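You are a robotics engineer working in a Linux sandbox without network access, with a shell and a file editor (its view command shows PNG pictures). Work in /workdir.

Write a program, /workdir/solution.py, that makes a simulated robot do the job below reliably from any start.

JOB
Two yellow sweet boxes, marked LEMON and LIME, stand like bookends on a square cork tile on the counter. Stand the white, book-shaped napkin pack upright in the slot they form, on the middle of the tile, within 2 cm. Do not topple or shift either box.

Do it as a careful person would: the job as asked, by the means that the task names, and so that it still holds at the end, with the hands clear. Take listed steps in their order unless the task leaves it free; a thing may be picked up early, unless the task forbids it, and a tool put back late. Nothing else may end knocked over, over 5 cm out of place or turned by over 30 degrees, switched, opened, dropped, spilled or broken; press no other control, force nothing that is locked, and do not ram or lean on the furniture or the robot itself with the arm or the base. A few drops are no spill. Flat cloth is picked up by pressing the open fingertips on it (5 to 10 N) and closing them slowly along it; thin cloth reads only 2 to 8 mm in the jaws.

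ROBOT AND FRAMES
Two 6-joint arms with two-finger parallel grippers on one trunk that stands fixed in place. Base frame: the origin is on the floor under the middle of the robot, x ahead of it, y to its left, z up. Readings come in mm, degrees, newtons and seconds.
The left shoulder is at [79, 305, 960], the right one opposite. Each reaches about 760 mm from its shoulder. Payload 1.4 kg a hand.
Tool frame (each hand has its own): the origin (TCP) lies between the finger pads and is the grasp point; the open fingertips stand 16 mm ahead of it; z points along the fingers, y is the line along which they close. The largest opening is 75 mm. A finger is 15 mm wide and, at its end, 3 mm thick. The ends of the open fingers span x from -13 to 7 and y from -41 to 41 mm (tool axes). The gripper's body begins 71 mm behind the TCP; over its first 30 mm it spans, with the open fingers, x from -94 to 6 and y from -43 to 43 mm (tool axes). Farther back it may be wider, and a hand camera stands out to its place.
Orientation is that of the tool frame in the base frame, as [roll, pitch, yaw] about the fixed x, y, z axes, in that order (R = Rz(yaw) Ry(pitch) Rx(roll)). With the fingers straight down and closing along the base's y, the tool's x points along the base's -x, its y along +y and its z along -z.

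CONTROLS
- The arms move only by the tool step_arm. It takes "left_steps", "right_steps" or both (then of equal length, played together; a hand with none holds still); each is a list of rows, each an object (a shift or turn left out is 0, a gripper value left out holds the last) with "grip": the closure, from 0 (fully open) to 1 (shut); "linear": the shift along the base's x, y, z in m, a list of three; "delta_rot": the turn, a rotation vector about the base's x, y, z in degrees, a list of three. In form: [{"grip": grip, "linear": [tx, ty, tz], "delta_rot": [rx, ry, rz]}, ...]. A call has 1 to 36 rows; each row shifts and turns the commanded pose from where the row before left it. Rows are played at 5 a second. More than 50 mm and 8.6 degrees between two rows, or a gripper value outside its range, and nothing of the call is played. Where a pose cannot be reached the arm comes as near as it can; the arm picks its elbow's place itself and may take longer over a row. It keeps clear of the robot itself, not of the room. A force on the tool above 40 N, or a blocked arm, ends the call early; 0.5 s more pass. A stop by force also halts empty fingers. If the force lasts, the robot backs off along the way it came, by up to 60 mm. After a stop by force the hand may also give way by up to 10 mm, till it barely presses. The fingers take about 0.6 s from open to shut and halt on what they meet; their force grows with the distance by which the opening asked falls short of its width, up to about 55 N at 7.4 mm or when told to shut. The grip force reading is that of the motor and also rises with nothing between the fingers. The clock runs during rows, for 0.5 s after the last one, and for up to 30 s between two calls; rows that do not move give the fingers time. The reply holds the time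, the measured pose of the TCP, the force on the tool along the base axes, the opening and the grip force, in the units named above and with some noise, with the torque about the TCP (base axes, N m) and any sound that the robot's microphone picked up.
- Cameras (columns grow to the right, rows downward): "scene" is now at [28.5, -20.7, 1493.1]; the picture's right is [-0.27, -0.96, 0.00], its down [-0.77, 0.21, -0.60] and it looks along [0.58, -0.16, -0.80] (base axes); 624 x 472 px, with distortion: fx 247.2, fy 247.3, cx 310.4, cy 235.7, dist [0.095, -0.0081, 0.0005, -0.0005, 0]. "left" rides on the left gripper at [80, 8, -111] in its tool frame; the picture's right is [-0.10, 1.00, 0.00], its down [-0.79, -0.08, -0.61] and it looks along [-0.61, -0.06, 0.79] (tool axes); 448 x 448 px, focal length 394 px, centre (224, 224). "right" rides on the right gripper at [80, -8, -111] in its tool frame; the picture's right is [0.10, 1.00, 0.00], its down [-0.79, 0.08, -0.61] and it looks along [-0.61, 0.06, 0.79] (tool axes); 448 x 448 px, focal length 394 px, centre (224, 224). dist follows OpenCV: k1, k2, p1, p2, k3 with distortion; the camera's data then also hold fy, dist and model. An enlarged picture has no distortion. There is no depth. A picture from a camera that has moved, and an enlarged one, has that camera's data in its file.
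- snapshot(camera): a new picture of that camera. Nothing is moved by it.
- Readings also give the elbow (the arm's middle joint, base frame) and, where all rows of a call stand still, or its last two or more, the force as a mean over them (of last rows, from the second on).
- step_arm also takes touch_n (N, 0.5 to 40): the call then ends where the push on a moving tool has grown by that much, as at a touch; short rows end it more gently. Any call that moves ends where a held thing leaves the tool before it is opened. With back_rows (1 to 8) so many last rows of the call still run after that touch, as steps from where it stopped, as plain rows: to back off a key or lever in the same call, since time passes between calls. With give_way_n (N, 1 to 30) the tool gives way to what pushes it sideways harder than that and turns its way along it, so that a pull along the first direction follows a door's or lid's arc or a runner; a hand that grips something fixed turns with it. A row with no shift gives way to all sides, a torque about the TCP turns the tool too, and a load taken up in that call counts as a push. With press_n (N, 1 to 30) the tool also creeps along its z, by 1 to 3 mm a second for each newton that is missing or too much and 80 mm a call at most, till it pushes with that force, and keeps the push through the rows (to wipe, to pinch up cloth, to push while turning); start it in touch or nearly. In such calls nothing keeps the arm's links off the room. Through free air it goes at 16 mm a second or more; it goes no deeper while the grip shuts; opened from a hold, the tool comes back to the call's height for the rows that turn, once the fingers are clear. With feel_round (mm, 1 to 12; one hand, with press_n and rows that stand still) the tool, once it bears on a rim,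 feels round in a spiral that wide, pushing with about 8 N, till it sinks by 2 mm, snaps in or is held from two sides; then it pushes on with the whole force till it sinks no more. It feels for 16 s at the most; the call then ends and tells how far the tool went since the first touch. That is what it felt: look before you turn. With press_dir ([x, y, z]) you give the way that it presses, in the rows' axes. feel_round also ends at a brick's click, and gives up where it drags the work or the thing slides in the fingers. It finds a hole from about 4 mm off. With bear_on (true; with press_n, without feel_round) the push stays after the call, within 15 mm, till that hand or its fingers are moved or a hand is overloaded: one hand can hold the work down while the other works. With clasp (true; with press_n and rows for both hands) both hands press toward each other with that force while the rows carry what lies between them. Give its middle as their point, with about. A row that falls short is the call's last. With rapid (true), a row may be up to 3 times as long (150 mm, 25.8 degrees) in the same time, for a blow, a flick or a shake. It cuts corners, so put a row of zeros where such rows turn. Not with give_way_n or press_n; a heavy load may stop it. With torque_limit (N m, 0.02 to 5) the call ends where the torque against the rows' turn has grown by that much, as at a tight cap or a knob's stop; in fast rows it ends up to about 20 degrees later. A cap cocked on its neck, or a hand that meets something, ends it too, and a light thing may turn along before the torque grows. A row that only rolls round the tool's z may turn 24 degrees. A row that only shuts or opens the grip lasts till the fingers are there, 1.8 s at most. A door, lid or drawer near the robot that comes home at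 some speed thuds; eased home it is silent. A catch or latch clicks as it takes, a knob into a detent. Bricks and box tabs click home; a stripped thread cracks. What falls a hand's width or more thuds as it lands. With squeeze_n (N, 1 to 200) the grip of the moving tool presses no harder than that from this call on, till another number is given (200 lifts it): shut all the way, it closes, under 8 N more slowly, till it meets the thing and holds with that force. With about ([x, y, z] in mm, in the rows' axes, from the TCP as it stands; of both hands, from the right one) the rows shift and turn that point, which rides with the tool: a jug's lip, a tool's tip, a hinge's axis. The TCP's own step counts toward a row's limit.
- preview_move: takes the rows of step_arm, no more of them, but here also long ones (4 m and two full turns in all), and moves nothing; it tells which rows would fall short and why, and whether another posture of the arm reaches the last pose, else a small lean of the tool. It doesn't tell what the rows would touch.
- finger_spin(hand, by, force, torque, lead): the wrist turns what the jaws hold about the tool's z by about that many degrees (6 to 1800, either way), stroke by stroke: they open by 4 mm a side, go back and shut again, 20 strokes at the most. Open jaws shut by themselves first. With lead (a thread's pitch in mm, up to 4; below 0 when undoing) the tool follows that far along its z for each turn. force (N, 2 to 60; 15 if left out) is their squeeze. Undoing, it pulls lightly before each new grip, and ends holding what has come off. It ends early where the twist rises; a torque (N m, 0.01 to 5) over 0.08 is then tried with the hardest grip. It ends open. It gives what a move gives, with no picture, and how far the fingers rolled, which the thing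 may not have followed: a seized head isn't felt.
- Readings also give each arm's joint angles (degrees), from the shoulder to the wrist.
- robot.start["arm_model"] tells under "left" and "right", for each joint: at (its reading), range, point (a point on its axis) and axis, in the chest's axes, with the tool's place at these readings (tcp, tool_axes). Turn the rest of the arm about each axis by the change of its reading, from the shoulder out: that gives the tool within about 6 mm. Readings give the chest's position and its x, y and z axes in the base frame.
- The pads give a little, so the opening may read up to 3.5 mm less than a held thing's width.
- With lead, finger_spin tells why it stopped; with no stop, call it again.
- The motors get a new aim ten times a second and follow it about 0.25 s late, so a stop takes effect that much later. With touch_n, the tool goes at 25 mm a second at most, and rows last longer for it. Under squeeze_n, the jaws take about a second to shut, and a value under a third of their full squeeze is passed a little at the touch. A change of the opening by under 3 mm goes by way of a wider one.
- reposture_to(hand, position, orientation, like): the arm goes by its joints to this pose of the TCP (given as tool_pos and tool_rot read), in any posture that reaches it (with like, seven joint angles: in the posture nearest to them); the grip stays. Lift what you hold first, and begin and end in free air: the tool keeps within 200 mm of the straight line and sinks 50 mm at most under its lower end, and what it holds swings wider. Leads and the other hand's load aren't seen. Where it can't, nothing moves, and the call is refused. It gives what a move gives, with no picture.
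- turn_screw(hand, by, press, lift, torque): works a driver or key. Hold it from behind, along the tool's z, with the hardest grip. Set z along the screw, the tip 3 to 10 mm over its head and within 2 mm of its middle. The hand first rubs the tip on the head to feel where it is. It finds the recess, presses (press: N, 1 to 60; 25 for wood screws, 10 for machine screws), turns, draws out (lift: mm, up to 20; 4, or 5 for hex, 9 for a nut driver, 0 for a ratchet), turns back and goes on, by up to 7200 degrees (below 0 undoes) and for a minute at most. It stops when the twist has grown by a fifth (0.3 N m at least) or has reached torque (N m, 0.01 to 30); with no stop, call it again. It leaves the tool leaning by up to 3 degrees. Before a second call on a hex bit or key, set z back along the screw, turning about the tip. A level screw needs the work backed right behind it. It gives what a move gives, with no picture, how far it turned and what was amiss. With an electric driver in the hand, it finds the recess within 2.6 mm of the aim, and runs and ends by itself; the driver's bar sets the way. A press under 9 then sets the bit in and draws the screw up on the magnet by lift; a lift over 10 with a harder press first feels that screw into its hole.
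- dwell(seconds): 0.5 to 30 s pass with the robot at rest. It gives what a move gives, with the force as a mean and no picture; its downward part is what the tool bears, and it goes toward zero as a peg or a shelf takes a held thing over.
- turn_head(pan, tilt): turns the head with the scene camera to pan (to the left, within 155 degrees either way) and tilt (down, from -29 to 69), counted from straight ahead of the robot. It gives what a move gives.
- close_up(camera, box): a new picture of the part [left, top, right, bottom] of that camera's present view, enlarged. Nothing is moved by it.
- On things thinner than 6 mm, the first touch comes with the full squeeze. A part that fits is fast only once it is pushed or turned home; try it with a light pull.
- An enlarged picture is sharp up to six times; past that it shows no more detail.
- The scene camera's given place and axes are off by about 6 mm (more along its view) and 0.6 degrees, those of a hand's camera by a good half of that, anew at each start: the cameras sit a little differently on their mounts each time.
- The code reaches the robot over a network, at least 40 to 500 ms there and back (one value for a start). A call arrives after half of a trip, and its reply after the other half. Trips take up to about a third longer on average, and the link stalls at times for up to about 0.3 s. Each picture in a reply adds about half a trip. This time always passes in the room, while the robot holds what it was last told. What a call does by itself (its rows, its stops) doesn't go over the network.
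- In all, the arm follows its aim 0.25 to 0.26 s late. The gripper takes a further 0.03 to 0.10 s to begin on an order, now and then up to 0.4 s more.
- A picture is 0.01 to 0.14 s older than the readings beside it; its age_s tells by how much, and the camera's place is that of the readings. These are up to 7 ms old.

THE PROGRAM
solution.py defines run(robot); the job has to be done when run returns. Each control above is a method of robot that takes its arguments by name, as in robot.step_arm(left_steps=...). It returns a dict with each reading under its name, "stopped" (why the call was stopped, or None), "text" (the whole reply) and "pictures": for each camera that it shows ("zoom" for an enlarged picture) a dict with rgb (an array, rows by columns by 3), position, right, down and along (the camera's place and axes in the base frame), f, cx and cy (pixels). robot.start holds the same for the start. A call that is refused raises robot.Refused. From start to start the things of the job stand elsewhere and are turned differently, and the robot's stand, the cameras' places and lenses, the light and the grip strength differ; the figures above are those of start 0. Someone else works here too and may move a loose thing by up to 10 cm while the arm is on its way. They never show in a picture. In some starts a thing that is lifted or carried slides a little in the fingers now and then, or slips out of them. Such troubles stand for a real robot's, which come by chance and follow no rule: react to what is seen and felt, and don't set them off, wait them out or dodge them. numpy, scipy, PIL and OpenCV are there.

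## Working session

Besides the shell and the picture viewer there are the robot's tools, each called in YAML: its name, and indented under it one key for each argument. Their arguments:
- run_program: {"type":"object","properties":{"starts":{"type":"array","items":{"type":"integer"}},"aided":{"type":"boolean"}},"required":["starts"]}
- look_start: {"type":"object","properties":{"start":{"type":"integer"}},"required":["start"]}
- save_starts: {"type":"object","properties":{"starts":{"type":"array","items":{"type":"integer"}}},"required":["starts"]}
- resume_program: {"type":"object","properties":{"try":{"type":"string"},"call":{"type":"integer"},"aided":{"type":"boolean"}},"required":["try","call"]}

Start 0 reads:
time_s: 0.0
left_tool_pos: [296.3, 377.6, 886.6]
left_tool_rot: [179.6, 1.1, 179.6]
left_wrist_force: [-0.3, -0.4, 0.0]
left_torque: [-0.03, -0.02, -0.01]
left_width: 74.9
left_grip_force: 0.1
left_joint angles: [-15.4, 7.0, 0.0, 118.7, 53.1, 90.1, -15.7]
left_elbow: [114.0, 312.1, 1223.1]
right_tool_pos: [293.5, -376.6, 884.2]
right_tool_rot: [179.8, 0.3, -179.4]
right_wrist_force: [-0.4, 0.3, -0.1]
right_torque: [-0.04, -0.02, 0.01]
right_width: 75.2
right_grip_force: 0.0
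right_joint angles: [-15.5, 7.4, 0.0, 119.0, 53.4, 89.7, -16.1]
right_elbow: [114.1, -316.7, 1220.8]
chest position: [0.2, 0.1, 960.0]
chest axes: [[1.0, 0.0, 0.0], [0.0, 1.0, 0.0], [0.0, 0.0, 1.0]]
head pan, tilt: [-15.5, 53.3]
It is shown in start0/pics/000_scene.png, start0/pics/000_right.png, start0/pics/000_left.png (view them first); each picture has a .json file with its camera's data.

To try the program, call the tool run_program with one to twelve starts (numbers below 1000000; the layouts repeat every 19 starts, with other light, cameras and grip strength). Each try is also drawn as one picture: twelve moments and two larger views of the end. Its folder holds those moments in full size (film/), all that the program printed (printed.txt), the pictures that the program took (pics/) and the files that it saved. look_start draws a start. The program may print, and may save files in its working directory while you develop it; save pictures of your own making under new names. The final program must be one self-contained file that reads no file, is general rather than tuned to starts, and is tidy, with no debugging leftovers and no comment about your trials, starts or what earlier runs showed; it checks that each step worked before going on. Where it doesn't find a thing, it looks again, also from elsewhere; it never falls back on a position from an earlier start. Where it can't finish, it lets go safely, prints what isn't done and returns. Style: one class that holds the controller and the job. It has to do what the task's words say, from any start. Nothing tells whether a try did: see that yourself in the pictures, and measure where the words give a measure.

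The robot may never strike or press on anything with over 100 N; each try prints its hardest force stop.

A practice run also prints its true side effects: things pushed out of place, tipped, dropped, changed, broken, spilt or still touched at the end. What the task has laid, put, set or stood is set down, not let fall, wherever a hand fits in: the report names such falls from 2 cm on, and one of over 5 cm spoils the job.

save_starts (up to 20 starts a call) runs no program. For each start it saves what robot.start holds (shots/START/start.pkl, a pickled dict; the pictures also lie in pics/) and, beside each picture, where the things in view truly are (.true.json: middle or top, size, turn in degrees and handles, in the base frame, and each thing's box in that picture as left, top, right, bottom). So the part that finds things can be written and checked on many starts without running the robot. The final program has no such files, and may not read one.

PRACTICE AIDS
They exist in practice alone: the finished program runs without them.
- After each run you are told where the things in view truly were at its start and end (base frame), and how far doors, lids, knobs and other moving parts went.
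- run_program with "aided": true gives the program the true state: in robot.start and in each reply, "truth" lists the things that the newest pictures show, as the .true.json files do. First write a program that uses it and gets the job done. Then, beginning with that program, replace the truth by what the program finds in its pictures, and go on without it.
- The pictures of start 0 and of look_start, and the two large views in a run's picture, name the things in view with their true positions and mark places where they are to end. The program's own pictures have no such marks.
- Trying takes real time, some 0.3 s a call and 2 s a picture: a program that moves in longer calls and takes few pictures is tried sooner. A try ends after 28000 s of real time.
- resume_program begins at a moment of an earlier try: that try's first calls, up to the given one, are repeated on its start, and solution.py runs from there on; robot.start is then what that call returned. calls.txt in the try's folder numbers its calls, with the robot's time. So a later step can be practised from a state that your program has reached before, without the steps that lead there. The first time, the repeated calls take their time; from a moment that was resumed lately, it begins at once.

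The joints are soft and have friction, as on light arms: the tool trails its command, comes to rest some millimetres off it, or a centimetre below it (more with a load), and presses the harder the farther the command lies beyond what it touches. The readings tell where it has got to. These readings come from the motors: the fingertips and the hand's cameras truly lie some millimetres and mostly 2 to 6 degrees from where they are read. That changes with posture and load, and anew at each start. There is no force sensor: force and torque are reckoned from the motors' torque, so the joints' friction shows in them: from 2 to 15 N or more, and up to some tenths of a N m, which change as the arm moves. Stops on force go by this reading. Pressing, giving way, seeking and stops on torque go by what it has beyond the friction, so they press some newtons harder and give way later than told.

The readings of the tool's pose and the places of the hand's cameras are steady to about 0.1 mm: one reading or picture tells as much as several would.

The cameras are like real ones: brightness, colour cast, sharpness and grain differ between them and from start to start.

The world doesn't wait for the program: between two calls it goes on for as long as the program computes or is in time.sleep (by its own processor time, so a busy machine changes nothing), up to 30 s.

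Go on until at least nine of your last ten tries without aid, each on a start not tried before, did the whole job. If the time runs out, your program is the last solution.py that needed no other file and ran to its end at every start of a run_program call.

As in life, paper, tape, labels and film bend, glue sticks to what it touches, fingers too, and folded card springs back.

```bash
cd /workdir; ls -R . | head -50; cat start0/pics/*.json; nproc; python -V
```

```text
.:
pics
start0

./pics:

./start0:
pics

./start0/pics:
000_left.json
000_left.png
000_right.json
000_right.png
000_scene.json
000_scene.png
{"position": [214.0, 385.2, 995.4], "right": [0.1037, 0.9946, 0.0101], "down": [0.7755, -0.0873, 0.6252], "along": [0.6227, -0.0571, -0.7804], "f": 394.2, "cx": 224.0, "cy": 224.0, "age_s": 0.043}{"position": [211.7, -386.0, 995.0], "right": [-0.1074, 0.9942, 0.0034], "down": [0.7836, 0.0826, 0.6158], "along": [0.6119, 0.0687, -0.7879], "f": 394.2, "cx": 224.0, "cy": 224.0, "age_s": 0.037}{"position": [28.5, -20.7, 1493.1], "right": [-0.2676, -0.9635, 0.0], "down": [-0.7721, 0.2144, -0.5982], "along": [0.5764, -0.1601, -0.8013], "f": 247.2, "cx": 310.4, "cy": 235.7, "fy": 247.3, "dist": [0.095, -0.0081, 0.0005, -0.0005, 0], "model": "radial", "age_s": 0.036}2
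Python 3.13.15
```

View /workdir/start0/pics/000_scene.png

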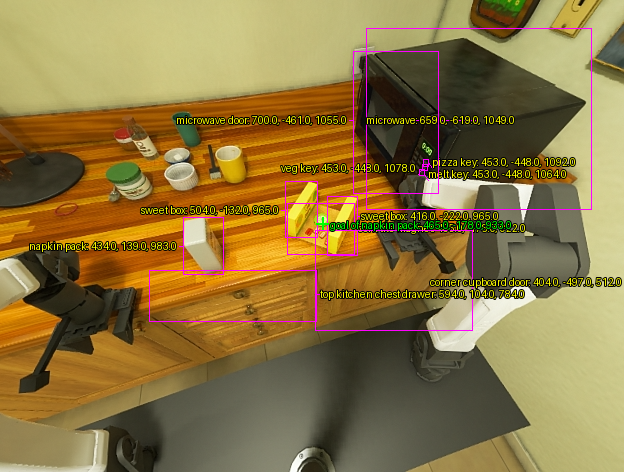

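View /workdir/start0/pics/000_right.png

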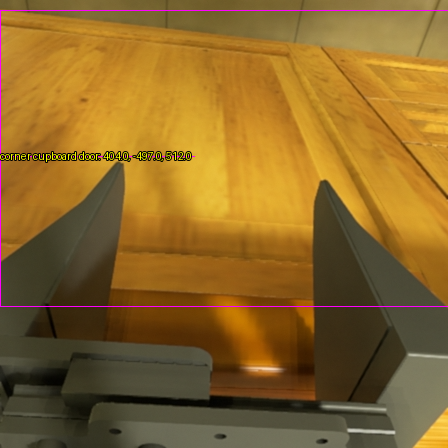

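View /workdir/start0/pics/000_left.png

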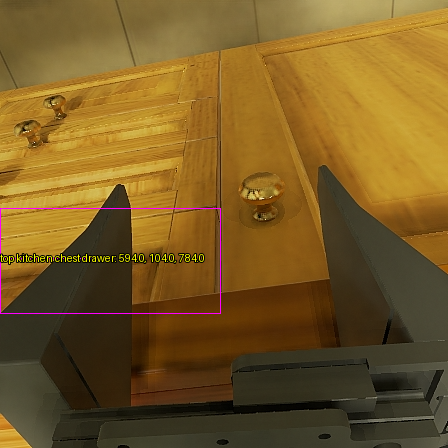

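save_starts:
  starts: [0,1,2,3,4,5,6,7,8,9,10,11,12,13,14,15,16,17,18,19]

```text
shots/0: start.pkl, pics/000_scene.true.json, pics/000_right.true.json, pics/000_left.true.json
shots/1: start.pkl, pics/000_scene.true.json, pics/000_right.true.json, pics/000_left.true.json
shots/2: start.pkl, pics/000_scene.true.json, pics/000_right.true.json, pics/000_left.true.json
shots/3: start.pkl, pics/000_scene.true.json, pics/000_right.true.json, pics/000_left.true.json
shots/4: start.pkl, pics/000_scene.true.json, pics/000_right.true.json, pics/000_left.true.json
shots/5: start.pkl, pics/000_scene.true.json, pics/000_right.true.json, pics/000_left.true.json
shots/6: start.pkl, pics/000_scene.true.json, pics/000_right.true.json, pics/000_left.true.json
shots/7: start.pkl, pics/000_scene.true.json, pics/000_right.true.json, pics/000_left.true.json
shots/8: start.pkl, pics/000_scene.true.json, pics/000_right.true.json, pics/000_left.true.json
shots/9: start.pkl, pics/000_scene.true.json, pics/000_right.true.json, pics/000_left.true.json
shots/10: start.pkl, pics/000_scene.true.json, pics/000_right.true.json, pics/000_left.true.json
shots/11: start.pkl, pics/000_scene.true.json, pics/000_right.true.json, pics/000_left.true.json
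shots/12: start.pkl, pics/000_scene.true.json, pics/000_right.true.json, pics/000_left.true.json
shots/13: start.pkl, pics/000_scene.true.json, pics/000_right.true.json, pics/000_left.true.json
shots/14: start.pkl, pics/000_scene.true.json, pics/000_right.true.json, pics/000_left.true.json
shots/15: start.pkl, pics/000_scene.true.json, pics/000_right.true.json, pics/000_left.true.json
shots/16: start.pkl, pics/000_scene.true.json, pics/000_right.true.json, pics/000_left.true.json
shots/17: start.pkl, pics/000_scene.true.json, pics/000_right.true.json, pics/000_left.true.json
shots/18: start.pkl, pics/000_scene.true.json, pics/000_right.true.json, pics/000_left.true.json
shots/19: start.pkl, pics/000_scene.true.json, pics/000_right.true.json, pics/000_left.true.json
```

```bash
cd /workdir; ls -R . | head -60; cat shots/0/*/*scene.true.json shots/0/*scene.true.json
```

```text
.:
pics
shots
start0

./pics:

./shots:
0
1
10
11
12
13
14
15
16
17
18
19
2
3
4
5
6
7
8
9

./shots/0:
pics
start.pkl

./shots/0/pics:
000_left.json
000_left.png
000_left.true.json
000_right.json
000_right.png
000_right.true.json
000_scene.json
000_scene.png
000_scene.true.json

./shots/1:
pics
start.pkl

./shots/1/pics:
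000_left.json
000_left.png
000_left.true.json
000_right.json
000_right.png
000_right.true.json
000_scene.json
000_scene.png
000_scene.true.json

./shots/10:
{"time_s": 0.0, "things": [{"name": "napkin pack", "centre": [434.0, 139.0, 983.0], "size": [76.0, 48.0, 138.0], "yaw": -180.0, "tilt": 0, "foot_top_z": [914.0, 1052.0], "box": [183, 217, 223, 274]}, {"name": "cork tile magnet", "centre": [465.0, -178.0, 922.0], "size": [158.0, 147.0, 16.0], "yaw": 50.0, "tilt": 0, "foot_top_z": [914.0, 930.0], "box": [287, 203, 354, 254]}, {"name": "sweet box", "centre": [416.0, -222.0, 965.0], "size": [150.0, 28.0, 80.0], "yaw": -40.0, "tilt": 0, "foot_top_z": [925.0, 1005.0], "box": [327, 196, 357, 255]}, {"name": "sweet box", "centre": [504.0, -132.0, 965.0], "size": [150.0, 28.0, 80.0], "yaw": -40.0, "tilt": 0, "foot_top_z": [925.0, 1005.0], "box": [285, 181, 317, 237]}, {"name": "melt key", "centre": [453.0, -448.0, 1064.0], "handles": [[453.0, -446.0, 1064.0]], "moves": "slides", "axis": [0.0, -1.0, 0.0], "now": -0.0, "shut_open": [0.0, 2.0], "box": [419, 169, 424, 175]}, {"name": "veg key", "centre": [453.0, -448.0, 1078.0], "handles": [[453.0, -446.0, 1078.0]], "moves": "slides", "axis": [0.0, -1.0, 0.0], "now": -0.0, "shut_open": [0.0, 2.0], "box": [422, 164, 427, 170]}, {"name": "pizza key", "centre": [453.0, -448.0, 1092.0], "handles": [[453.0, -446.0, 1092.0]], "moves": "slides", "axis": [0.0, -1.0, 0.0], "now": -0.0, "shut_open": [0.0, 2.0], "box": [423, 159, 428, 166]}, {"name": "corner cupboard door", "centre": [404.0, -497.0, 512.0], "handles": [[371.0, -811.0, 752.0]], "moves": "turns", "axis": [0.0, 0.0, -1.0], "pivot": [395.0, -149.0, 512.0], "now": 0.0, "shut_open": [0.0, 108.0], "box": [315, 230, 472, 330]}, {"name": "top kitchen chest drawer", "centre": [594.0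, 104.0, 784.0], "handles": [[371.0, 104.0, 801.0]], "moves": "slides", "axis": [-1.0, 0.0, 0.0], "now": 0.0, "shut_open": [0.0, 455.0], "box": [149, 270, 316, 321]}, {"name": "microwave", "centre": [659.0, -619.0, 1049.0], "size": [452.0, 342.0, 270.0], "yaw": -180.0, "tilt": 0, "foot_top_z": [914.0, 1184.0], "box": [366, 28, 591, 209]}, {"name": "microwave door", "centre": [700.0, -461.0, 1055.0], "handles": [[544.0, -461.0, 1180.0]], "moves": "turns", "axis": [0.0, 0.0, -1.0], "pivot": [877.0, -460.0, 0.0], "now": -0.0, "shut_open": [0.0, 100.0], "box": [353, 51, 438, 193]}]}cat: 'shots/0/*scene.true.json': No such file or directory
```

```bash
cd /workdir; cat > dump.py <<'E'
import json,pickle,sys
for s in range(20):
    d=pickle.load(open(f'shots/{s}/start.pkl','rb'))
    t=json.load(open(f'shots/{s}/pics/000_scene.true.json'))
    print('==',s,d['head pan, tilt'],d['left_tool_pos'],d['right_tool_pos'],d['chest position'])
    for th in t['things']:
        if 'size' in th: print('   ',th['name'],th['centre'],th['size'],th['yaw'],th['tilt'],th['foot_top_z'])
d=pickle.load(open(f'shots/0/start.pkl','rb'))
for k,v in d.items():
    if k!='pictures': print(k,v)
for k,v in d['pictures'].items(): print(k,{a:b for a,b in v.items() if a!='rgb'})
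E
python dump.py
python - <<'E'
from PIL import Image
for g in range(5):
    im=Image.new('RGB',(624*2,472*2))
    for i in range(4):
        im.paste(Image.open(f'/workdir/shots/{g*4+i}/pics/000_scene.png'),((i%2)*624,(i//2)*472))
    im.save(f'/workdir/pics/m{g}.png')
E
```

```text
== 0 [-15.5, 53.3] [296.3, 377.6, 886.6] [293.5, -376.6, 884.2] [0.2, 0.1, 960.0]
    napkin pack [434.0, 139.0, 983.0] [76.0, 48.0, 138.0] -180.0 0 [914.0, 1052.0]
    cork tile magnet [465.0, -178.0, 922.0] [158.0, 147.0, 16.0] 50.0 0 [914.0, 930.0]
    sweet box [416.0, -222.0, 965.0] [150.0, 28.0, 80.0] -40.0 0 [925.0, 1005.0]
    sweet box [504.0, -132.0, 965.0] [150.0, 28.0, 80.0] -40.0 0 [925.0, 1005.0]
    microwave [659.0, -619.0, 1049.0] [452.0, 342.0, 270.0] -180.0 0 [914.0, 1184.0]
== 1 [-11.4, 49.2] [305.9, 298.2, 1033.3] [237.4, -462.5, 1034.3] [-0.2, -0.0, 960.1]
    napkin pack [521.0, 122.0, 983.0] [76.0, 48.0, 138.0] -180.0 0 [914.0, 1052.0]
    cork tile magnet [413.0, -195.0, 922.0] [158.0, 147.0, 16.0] -118.0 0 [914.0, 930.0]
    sweet box [451.0, -142.0, 965.0] [150.0, 28.0, 80.0] 152.0 0 [925.0, 1005.0]
    sweet box [385.0, -248.0, 965.0] [150.0, 28.0, 80.0] 152.0 0 [925.0, 1005.0]
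    microwave [609.0, -619.0, 1049.0] [452.0, 342.0, 270.0] -180.0 0 [914.0, 1184.0]
    coconut oil lid [720.0, 350.0, 991.0] [84.0, 84.0, 13.0] -90.0 0 [984.0, 997.0]
    coconut oil jar [720.0, 350.0, 954.0] [84.0, 84.0, 80.0] -90.0 0 [914.0, 994.0]
    oil dish [730.0, 210.0, 937.0] [90.0, 88.0, 46.0] 180.0 0 [914.0, 960.0]
== 2 [-10.8, 62.0] [305.1, 301.0, 1033.2] [237.2, -463.2, 1034.4] [-0.0, 0.1, 960.1]
    napkin pack [527.0, 189.0, 983.0] [76.0, 48.0, 138.0] -180.0 0 [914.0, 1052.0]
    cork tile magnet [451.0, -189.0, 922.0] [158.0, 147.0, 16.0] -98.0 0 [914.0, 930.0]
    sweet box [469.0, -126.0, 965.0] [150.0, 28.0, 80.0] 172.0 0 [925.0, 1005.0]
    sweet box [442.0, -248.0, 965.0] [150.0, 28.0, 80.0] 172.0 0 [925.0, 1005.0]
== 3 [-1.5, 46.4] [305.6, 299.8, 1032.7] [236.5, -462.7, 1034.4] [0.1, 0.1, 960.1]
    napkin pack [506.0, 115.0, 983.0] [76.0, 48.0, 138.0] -180.0 0 [914.0, 1052.0]
    cork tile magnet [501.0, -273.0, 922.0] [158.0, 147.0, 16.0] -27.0 0 [914.0, 930.0]
    sweet box [447.0, -236.0, 965.0] [150.0, 28.0, 80.0] -117.0 0 [925.0, 1005.0]
    sweet box [554.0, -300.0, 965.0] [150.0, 28.0, 80.0] -117.0 0 [925.0, 1005.0]
== 4 [1.9, 37.3] [292.9, 376.2, 884.5] [292.4, -378.0, 884.4] [-0.1, -0.1, 960.0]
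    napkin pack [512.0, 26.0, 983.0] [76.0, 48.0, 138.0] -180.0 0 [914.0, 1052.0]
    cork tile magnet [624.0, -196.0, 922.0] [158.0, 147.0, 16.0] 131.0 0 [914.0, 930.0]
    sweet box [660.0, -251.0, 965.0] [150.0, 28.0, 80.0] 41.0 0 [925.0, 1005.0]
    sweet box [585.0, -150.0, 965.0] [150.0, 28.0, 80.0] 41.0 0 [925.0, 1005.0]
== 5 [-24.5, 55.4] [293.2, 378.3, 885.8] [293.4, -377.8, 884.6] [0.1, -0.0, 960.0]
    napkin pack [458.0, 7.0, 983.0] [76.0, 48.0, 138.0] -180.0 0 [914.0, 1052.0]
    cork tile magnet [443.0, -137.0, 922.0] [158.0, 147.0, 16.0] 152.0 0 [914.0, 930.0]
    sweet box [496.0, -175.0, 965.0] [150.0, 28.0, 80.0] 62.0 0 [925.0, 1005.0]
    sweet box [390.0, -109.0, 965.0] [150.0, 28.0, 80.0] 62.0 0 [925.0, 1005.0]
== 6 [-3.5, 50.3] [305.8, 298.8, 1033.3] [236.8, -463.0, 1034.6] [0.1, -0.1, 960.1]
    napkin pack [534.0, 263.0, 983.0] [76.0, 48.0, 138.0] -180.0 0 [914.0, 1052.0]
    cork tile magnet [563.0, -84.0, 922.0] [158.0, 147.0, 16.0] 140.0 0 [914.0, 930.0]
    sweet box [607.0, -133.0, 965.0] [150.0, 28.0, 80.0] 50.0 0 [925.0, 1005.0]
    sweet box [517.0, -45.0, 965.0] [150.0, 28.0, 80.0] 50.0 0 [925.0, 1005.0]
== 7 [7.0, 59.6] [291.5, 378.2, 884.3] [292.4, -376.9, 884.5] [-0.1, -0.2, 959.9]
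    napkin pack [531.0, 301.0, 983.0] [76.0, 48.0, 138.0] -180.0 0 [914.0, 1052.0]
    cork tile magnet [480.0, -93.0, 922.0] [158.0, 147.0, 16.0] 118.0 0 [914.0, 930.0]
    sweet box [503.0, -155.0, 965.0] [150.0, 28.0, 80.0] 28.0 0 [925.0, 1005.0]
    sweet box [452.0, -40.0, 965.0] [150.0, 28.0, 80.0] 28.0 0 [925.0, 1005.0]
== 8 [0.5, 32.4] [306.1, 299.8, 1033.4] [238.0, -461.2, 1034.1] [-0.0, -0.1, 960.0]
    napkin pack [593.0, 106.0, 983.0] [76.0, 48.0, 138.0] -180.0 0 [914.0, 1052.0]
    cork tile magnet [653.0, -49.0, 922.0] [158.0, 147.0, 16.0] -145.0 0 [914.0, 930.0]
    sweet box [711.0, -19.0, 965.0] [150.0, 28.0, 80.0] 125.0 0 [925.0, 1005.0]
    sweet box [604.0, -84.0, 965.0] [150.0, 28.0, 80.0] 125.0 0 [925.0, 1005.0]
== 9 [-13.1, 57.0] [393.8, 301.7, 889.8] [307.8, -301.7, 884.7] [-0.1, -0.1, 960.1]
    napkin pack [517.0, 112.0, 983.0] [76.0, 48.0, 138.0] -180.0 0 [914.0, 1052.0]
    cork tile magnet [572.0, -164.0, 922.0] [158.0, 147.0, 16.0] 141.0 0 [914.0, 930.0]
    sweet box [617.0, -211.0, 965.0] [150.0, 28.0, 80.0] 51.0 0 [925.0, 1005.0]
    sweet box [525.0, -127.0, 965.0] [150.0, 28.0, 80.0] 51.0 0 [925.0, 1005.0]
== 10 [11.2, 36.5] [267.2, 581.1, 885.7] [306.6, -302.3, 884.7] [0.1, 0.2, 960.0]
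    napkin pack [490.0, 294.0, 983.0] [76.0, 48.0, 138.0] -180.0 0 [914.0, 1052.0]
    cork tile magnet [616.0, -27.0, 922.0] [158.0, 147.0, 16.0] -30.0 0 [914.0, 930.0]
    sweet box [564.0, 13.0, 965.0] [150.0, 28.0, 80.0] -120.0 0 [925.0, 1005.0]
    sweet box [668.0, -57.0, 965.0] [150.0, 28.0, 80.0] -120.0 0 [925.0, 1005.0]
== 11 [-4.4, 58.3] [298.7, 246.2, 887.2] [291.7, -377.9, 884.0] [0.0, -0.0, 959.9]
    napkin pack [442.0, 6.0, 983.0] [76.0, 48.0, 138.0] -180.0 0 [914.0, 1052.0]
    cork tile magnet [458.0, -237.0, 922.0] [158.0, 147.0, 16.0] -109.0 0 [914.0, 930.0]
    sweet box [487.0, -178.0, 965.0] [150.0, 28.0, 80.0] 161.0 0 [925.0, 1005.0]
    sweet box [438.0, -294.0, 965.0] [150.0, 28.0, 80.0] 161.0 0 [925.0, 1005.0]
== 12 [-20.3, 45.7] [306.1, 300.2, 1033.1] [237.2, -462.3, 1034.0] [0.2, -0.2, 959.9]
    napkin pack [542.0, 82.0, 983.0] [76.0, 48.0, 138.0] -180.0 0 [914.0, 1052.0]
    cork tile magnet [671.0, -182.0, 922.0] [158.0, 147.0, 16.0] 164.0 0 [914.0, 930.0]
    sweet box [731.0, -208.0, 965.0] [150.0, 28.0, 80.0] 74.0 0 [925.0, 1005.0]
    sweet box [613.0, -165.0, 965.0] [150.0, 28.0, 80.0] 74.0 0 [925.0, 1005.0]
    microwave [659.0, -569.0, 1049.0] [452.0, 342.0, 270.0] -180.0 0 [914.0, 1184.0]
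== 13 [-15.3, 34.9] [305.4, 302.3, 884.4] [302.7, -300.1, 884.2] [-0.0, -0.0, 959.8]
    napkin pack [558.0, -9.0, 983.0] [76.0, 48.0, 138.0] -180.0 0 [914.0, 1052.0]
    cork tile magnet [557.0, -213.0, 922.0] [158.0, 147.0, 16.0] -115.0 0 [914.0, 930.0]
    sweet box [593.0, -158.0, 965.0] [150.0, 28.0, 80.0] 155.0 0 [925.0, 1005.0]
    sweet box [531.0, -267.0, 965.0] [150.0, 28.0, 80.0] 155.0 0 [925.0, 1005.0]
== 14 [1.0, 61.3] [305.9, 299.9, 1033.6] [236.8, -462.3, 1034.7] [0.0, 0.2, 960.1]
    napkin pack [460.0, 288.0, 983.0] [76.0, 48.0, 138.0] -180.0 0 [914.0, 1052.0]
    cork tile magnet [403.0, -108.0, 922.0] [158.0, 147.0, 16.0] 110.0 0 [914.0, 930.0]
    sweet box [417.0, -172.0, 965.0] [150.0, 28.0, 80.0] 20.0 0 [925.0, 1005.0]
    sweet box [383.0, -52.0, 965.0] [150.0, 28.0, 80.0] 20.0 0 [925.0, 1005.0]
== 15 [-25.2, 50.5] [299.5, 243.9, 888.7] [296.5, -379.0, 887.5] [0.2, 0.2, 960.0]
    napkin pack [495.0, 8.0, 983.0] [76.0, 48.0, 138.0] -180.0 0 [914.0, 1052.0]
    cork tile magnet [668.0, -344.0, 922.0] [158.0, 147.0, 16.0] -8.0 0 [914.0, 930.0]
    sweet box [605.0, -327.0, 965.0] [150.0, 28.0, 80.0] -98.0 0 [925.0, 1005.0]
    sweet box [727.0, -352.0, 965.0] [150.0, 28.0, 80.0] -98.0 0 [925.0, 1005.0]
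    microwave [659.0, -619.0, 1049.0] [452.0, 342.0, 270.0] -180.0 0 [914.0, 1184.0]
== 16 [-3.2, 51.3] [307.2, 299.8, 884.7] [306.5, -300.0, 884.6] [0.0, 0.0, 960.0]
    napkin pack [497.0, 245.0, 983.0] [76.0, 48.0, 138.0] -180.0 0 [914.0, 1052.0]
    cork tile magnet [553.0, -106.0, 922.0] [158.0, 147.0, 16.0] 38.0 0 [914.0, 930.0]
    sweet box [496.0, -139.0, 965.0] [150.0, 28.0, 80.0] -52.0 0 [925.0, 1005.0]
    sweet box [600.0, -69.0, 965.0] [150.0, 28.0, 80.0] -52.0 0 [925.0, 1005.0]
== 17 [-5.0, 54.4] [305.4, 299.4, 884.7] [306.0, -300.2, 884.6] [-0.0, -0.1, 960.0]
    napkin pack [607.0, 203.0, 983.0] [76.0, 48.0, 138.0] -180.0 0 [914.0, 1052.0]
    cork tile magnet [626.0, -149.0, 922.0] [158.0, 147.0, 16.0] -83.0 0 [914.0, 930.0]
    sweet box [626.0, -83.0, 965.0] [150.0, 28.0, 80.0] -173.0 0 [925.0, 1005.0]
    sweet box [634.0, -209.0, 965.0] [150.0, 28.0, 80.0] -173.0 0 [925.0, 1005.0]
== 18 [-8.1, 49.1] [292.6, 378.6, 885.3] [292.7, -375.7, 884.3] [-0.0, -0.0, 959.9]
    napkin pack [443.0, 123.0, 983.0] [76.0, 48.0, 138.0] -180.0 0 [914.0, 1052.0]
    cork tile magnet [438.0, -226.0, 922.0] [158.0, 147.0, 16.0] -135.0 0 [914.0, 930.0]
    sweet box [490.0, -186.0, 965.0] [150.0, 28.0, 80.0] 135.0 0 [925.0, 1005.0]
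    sweet box [395.0, -268.0, 965.0] [150.0, 28.0, 80.0] 135.0 0 [925.0, 1005.0]
== 19 [-18.5, 55.8] [295.9, 378.5, 886.5] [292.8, -378.1, 884.4] [-0.1, -0.2, 960.1]
    napkin pack [434.0, 139.0, 983.0] [76.0, 48.0, 138.0] -180.0 0 [914.0, 1052.0]
    cork tile magnet [465.0, -178.0, 922.0] [158.0, 147.0, 16.0] 50.0 0 [914.0, 930.0]
    sweet box [416.0, -222.0, 965.0] [150.0, 28.0, 80.0] -40.0 0 [925.0, 1005.0]
    sweet box [504.0, -132.0, 965.0] [150.0, 28.0, 80.0] -40.0 0 [925.0, 1005.0]
    microwave [659.0, -619.0, 1049.0] [452.0, 342.0, 270.0] -180.0 0 [914.0, 1184.0]
stopped None
text time_s: 0.0
left_tool_pos: [296.3, 377.6, 886.6]
left_tool_rot: [179.6, 1.1, 179.6]
left_wrist_force: [-0.3, -0.4, 0.0]
left_torque: [-0.03, -0.02, -0.01]
left_width: 74.9
left_grip_force: 0.1
left_joint angles: [-15.4, 7.0, 0.0, 118.7, 53.1, 90.1, -15.7]
left_elbow: [114.0, 312.1, 1223.1]
right_tool_pos: [293.5, -376.6, 884.2]
right_tool_rot: [179.8, 0.3, -179.4]
right_wrist_force: [-0.4, 0.3, -0.1]
right_torque: [-0.04, -0.02, 0.01]
right_width: 75.2
right_grip_force: 0.0
right_joint angles: [-15.5, 7.4, 0.0, 119.0, 53.4, 89.7, -16.1]
right_elbow: [114.1, -316.7, 1220.8]
chest position: [0.2, 0.1, 960.0]
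chest axes: [[1.0, 0.0, 0.0], [0.0, 1.0, 0.0], [0.0, 0.0, 1.0]]
head pan, tilt: [-15.5, 53.3]
time_s 0.0
left_tool_pos [296.3, 377.6, 886.6]
left_tool_rot [179.6, 1.1, 179.6]
left_wrist_force [-0.3, -0.4, 0.0]
left_torque [-0.03, -0.02, -0.01]
left_width 74.9
left_grip_force 0.1
left_joint angles [-15.4, 7.0, 0.0, 118.7, 53.1, 90.1, -15.7]
left_elbow [114.0, 312.1, 1223.1]
right_tool_pos [293.5, -376.6, 884.2]
right_tool_rot [179.8, 0.3, -179.4]
right_wrist_force [-0.4, 0.3, -0.1]
right_torque [-0.04, -0.02, 0.01]
right_width 75.2
right_grip_force 0.0
right_joint angles [-15.5, 7.4, 0.0, 119.0, 53.4, 89.7, -16.1]
right_elbow [114.1, -316.7, 1220.8]
chest position [0.2, 0.1, 960.0]
chest axes [[1.0, 0.0, 0.0], [0.0, 1.0, 0.0], [0.0, 0.0, 1.0]]
head pan, tilt [-15.5, 53.3]
arm_model {'left': {'at': [-15.36, 6.98, 0.0, 118.74, 53.13, 90.12, -15.72], 'range': [[-148.0, 173.0], [-88.0, 118.0], [0.0, 0.0], [2.0, 175.0], [-88.0, 88.0], [2.0, 178.0], [-118.0, 118.0]], 'point': [[60.0, 300.0, -40.9], [79.3, 305.3, 0.0], [79.3, 305.3, 0.0], [110.2, 313.8, 262.0], [335.8, 375.7, 167.7], [375.3, 386.6, 94.5], [337.9, 376.4, 58.5]], 'axis': [[0.0, 0.0, -1.0], [-0.2648, 0.9643, 0.0], [0.0, 0.0, 0.0], [-0.2648, 0.9643, 0.0], [-0.2648, 0.9643, 0.0], [0.9641, 0.2648, 0.0202], [-0.0189, -0.0074, 0.9998]], 'slides': [False, False, False, False, False, False, False], 'tcp': [296.4, 377.6, -73.3], 'tool_axes': [[-0.9998, 0.0064, -0.0188], [0.0063, 1.0, 0.0075], [0.0189, 0.0074, -0.9998]]}, 'right': {'at': [-15.51, 7.36, 0.0, 119.04, 53.35, 89.74, -16.08], 'range': [[-148.0, 173.0], [-88.0, 118.0], [0.0, 0.0], [2.0, 175.0], [-88.0, 88.0], [2.0, 178.0], [-118.0, 118.0]], 'point': [[60.0, -300.0, -40.9], [79.3, -305.3, 0.0], [79.3, -305.3, 0.0], [111.9, -314.4, 261.8], [336.2, -376.6, 164.7], [374.5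, -387.3, 90.9], [336.7, -376.6, 55.4]], 'axis': [[0.0, 0.0, 1.0], [0.2674, 0.9636, 0.0], [0.0, 0.0, 0.0], [0.2674, 0.9636, 0.0], [0.2674, 0.9636, 0.0], [-0.9636, 0.2674, -0.0043], [0.0054, 0.0032, -1.0]], 'slides': [False, False, False, False, False, False, False], 'tcp': [293.4, -376.6, -75.8], 'tool_axes': [[-0.9999, -0.0099, -0.0054], [-0.01, 0.9999, 0.0031], [0.0054, 0.0032, -1.0]]}}
scene {'position': array([  28.5,  -20.7, 1493.1]), 'right': array([-0.2676, -0.9635,  0.    ]), 'down': array([-0.7721,  0.2144, -0.5982]), 'along': array([ 0.5764, -0.1601, -0.8013]), 'f': 247.2, 'cx': 310.4, 'cy': 235.7, 'fy': 247.3, 'dist': array([ 0.095 , -0.0081,  0.0005, -0.0005,  0.    ]), 'model': 'radial', 'age_s': 0.036}
right {'position': array([ 211.7, -386. ,  995. ]), 'right': array([-0.1074,  0.9942,  0.0034]), 'down': array([0.7836, 0.0826, 0.6158]), 'along': array([ 0.6119,  0.0687, -0.7879]), 'f': 394.2, 'cx': 224.0, 'cy': 224.0, 'age_s': 0.037}
left {'position': array([214. , 385.2, 995.4]), 'right': array([0.1037, 0.9946, 0.0101]), 'down': array([ 0.7755, -0.0873,  0.6252]), 'along': array([ 0.6227, -0.0571, -0.7804]), 'f': 394.2, 'cx': 224.0, 'cy': 224.0, 'age_s': 0.043}
```

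View /workdir/pics/m0.png

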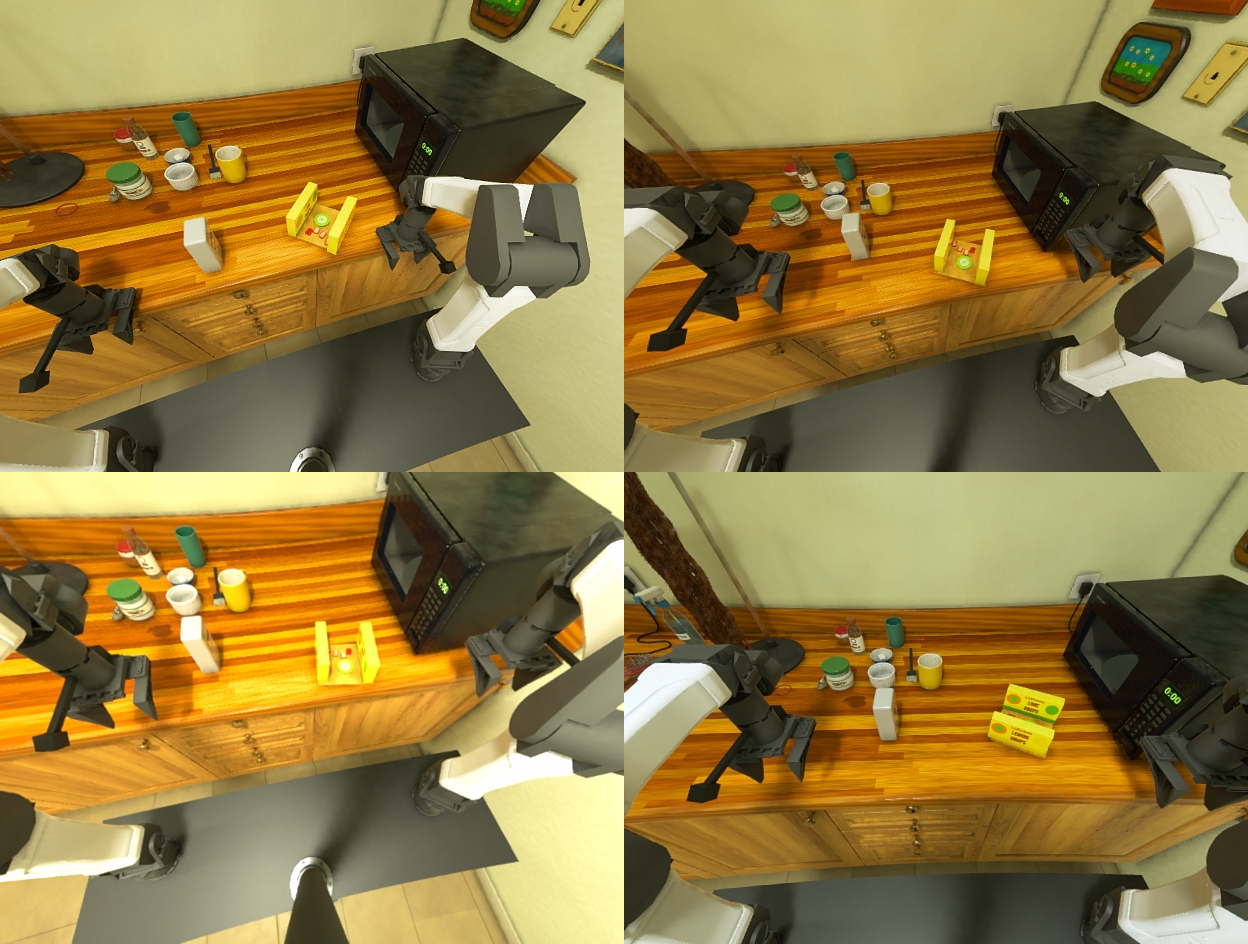

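View /workdir/pics/m1.png

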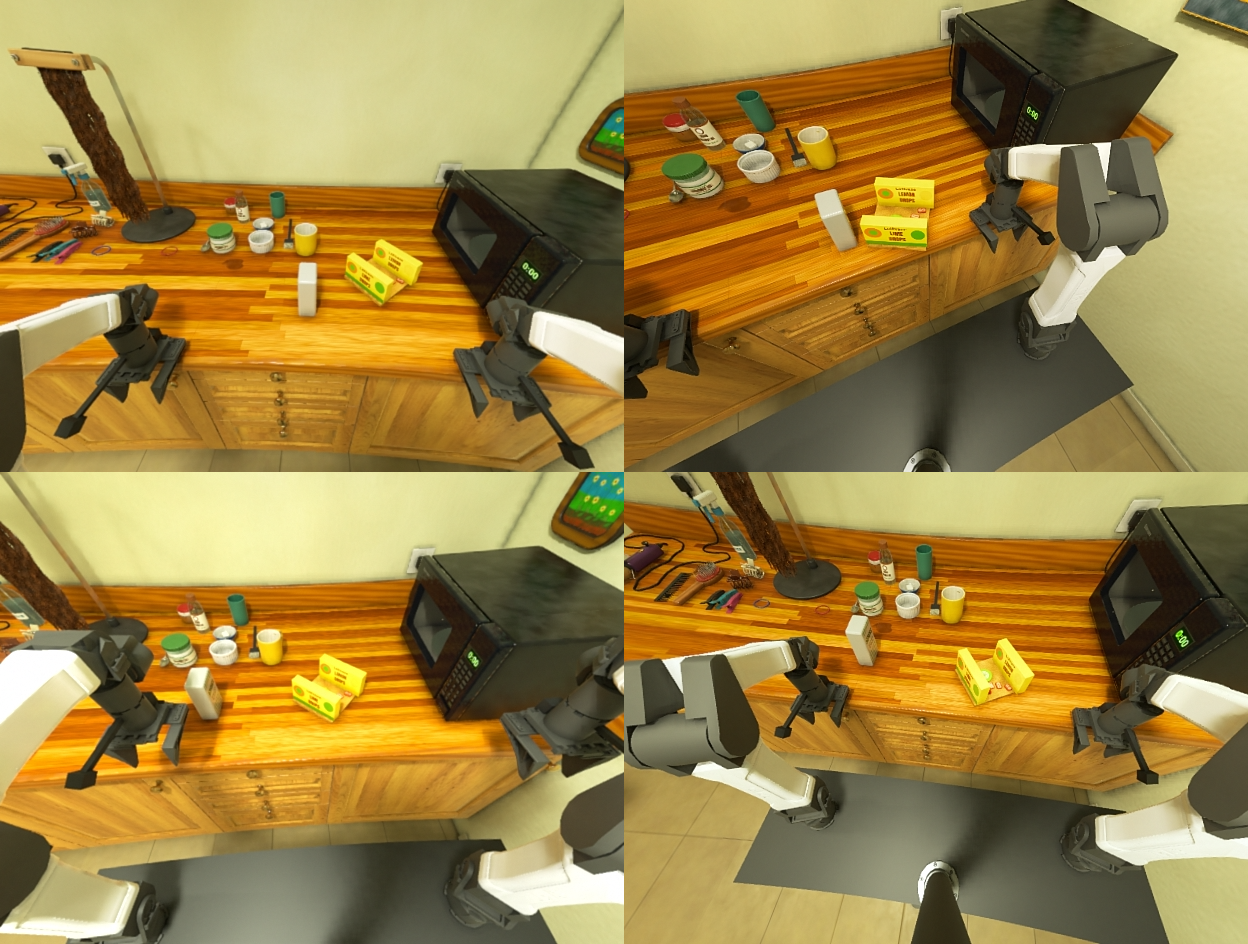

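View /workdir/pics/m2.png

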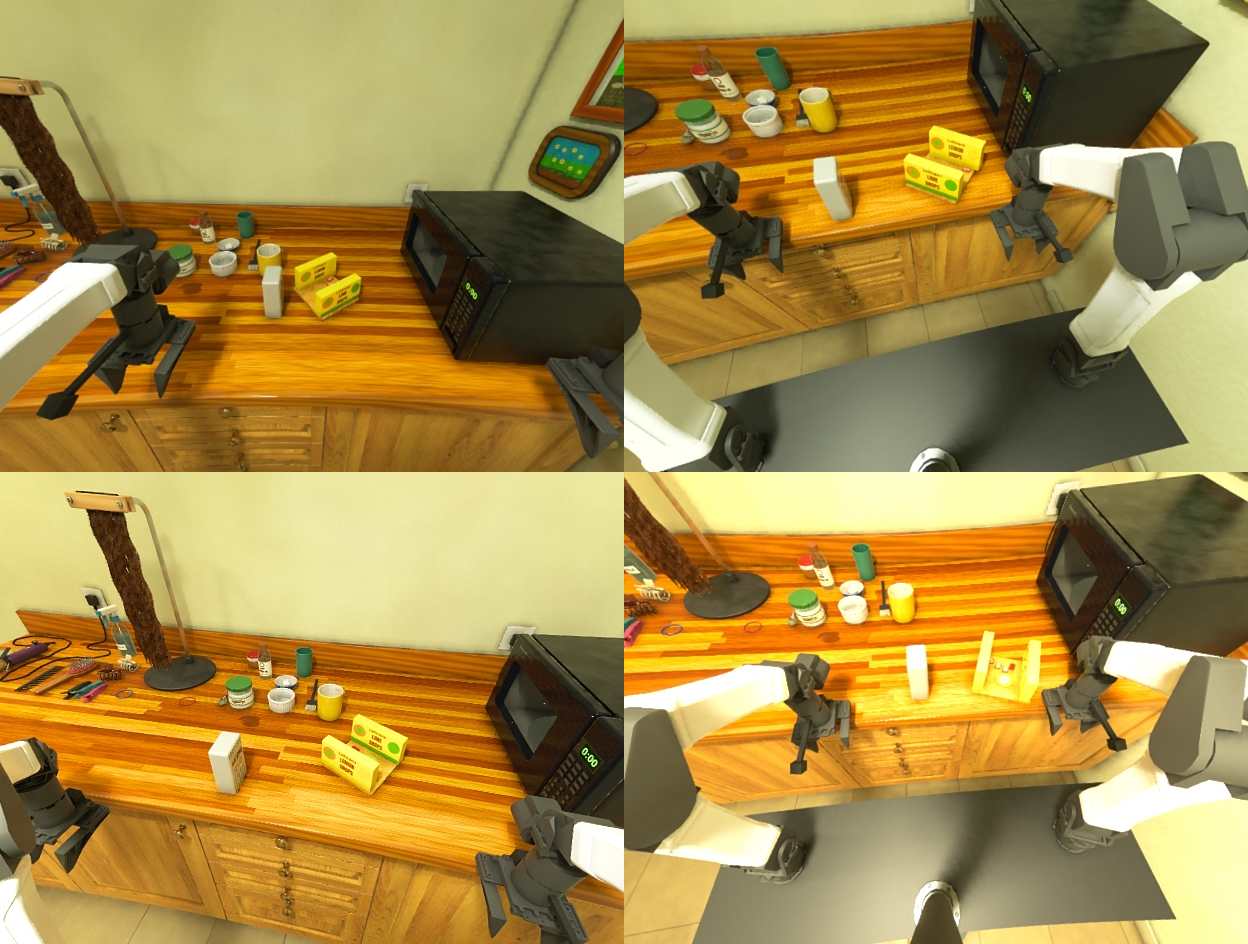

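View /workdir/pics/m3.png

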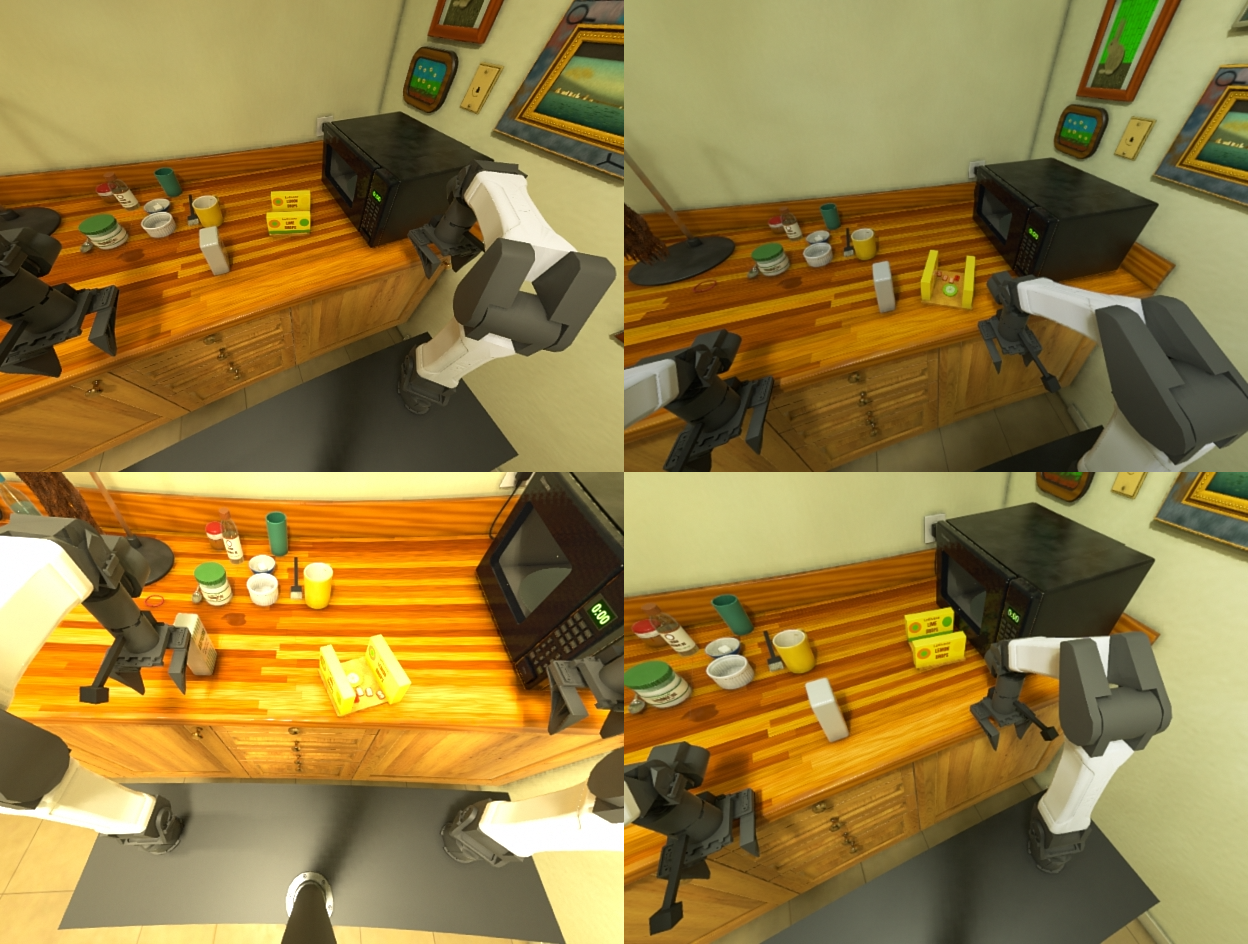

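View /workdir/pics/m4.png

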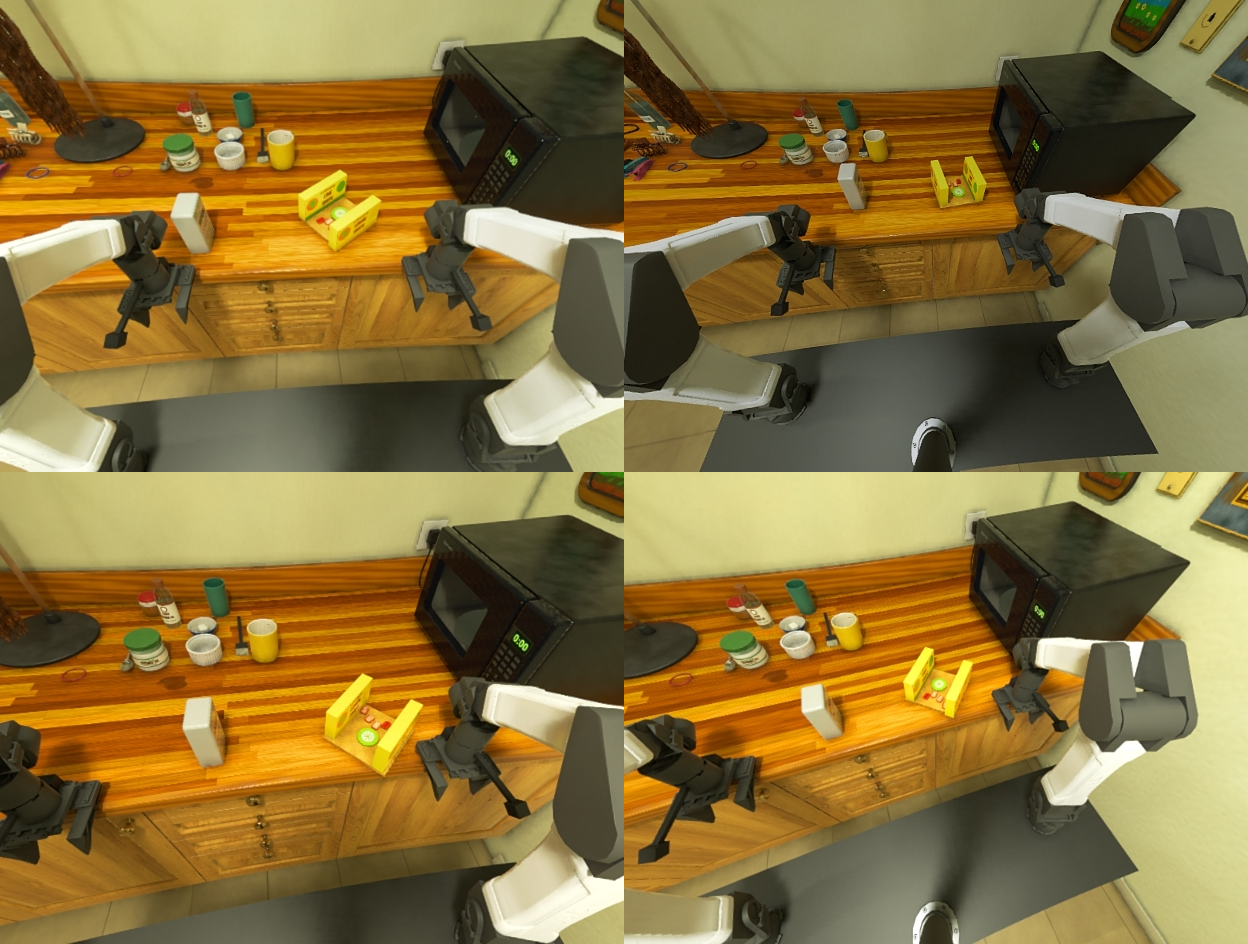

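```bash
cd /workdir; cat > solution.py <<'E'
import numpy as np, pickle, os, sys
def run(robot):
    print(os.getcwd(), os.path.exists('/workdir/dump.py'))
    s=robot.start
    print(s['truth'])
    out={'start':s}
    tr=s['truth']
    things=tr if isinstance(tr,list) else tr.get('scene',tr)
    if isinstance(things,dict): things=things['things']
    def proj(c,p):
        d=np.array(p)-c['position']; x=d@c['right']/(d@c['along']); y=d@c['down']/(d@c['along'])
        r=x*x+y*y; k=1+c['dist'][0]*r+c['dist'][1]*r*r
        return c['cx']+c['f']*x*k, c['cy']+c['fy']*y*k
    for n in ['napkin pack','cork tile magnet']:
        t=[t for t in things if t['name']==n][0]
        p=list(t['centre']); p[2]=975
        u,v=proj(s['pictures']['scene'],p)
        r=robot.close_up(camera='scene',box=[int(u-55),int(v-55),int(u+55),int(v+55)])
        print(r['text']); print({k:{a:(b if a!='rgb' else b.shape) for a,b in v.items()} for k,v in r['pictures'].items()})
        out[n]=r
    r=robot.turn_head(pan=-5,tilt=48); print(r['text'],r['pictures'].keys())
    r=robot.preview_move(left_steps=[{'linear':[0,0,0.25]},{'linear':[0.4,0,0]}]); print(r)
    r=robot.step_arm(left_steps=[{'linear':[0,0,0.03]}]*6); print(r['text'],r['pictures'].keys())
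    r=robot.dwell(seconds=0.5); print(r['text'],r['pictures'].keys())
    r=robot.snapshot(camera='left'); print(r['text'],r['pictures'].keys())
    pickle.dump(out,open('out.pkl','wb'))
E
```

```text
(no output)
```

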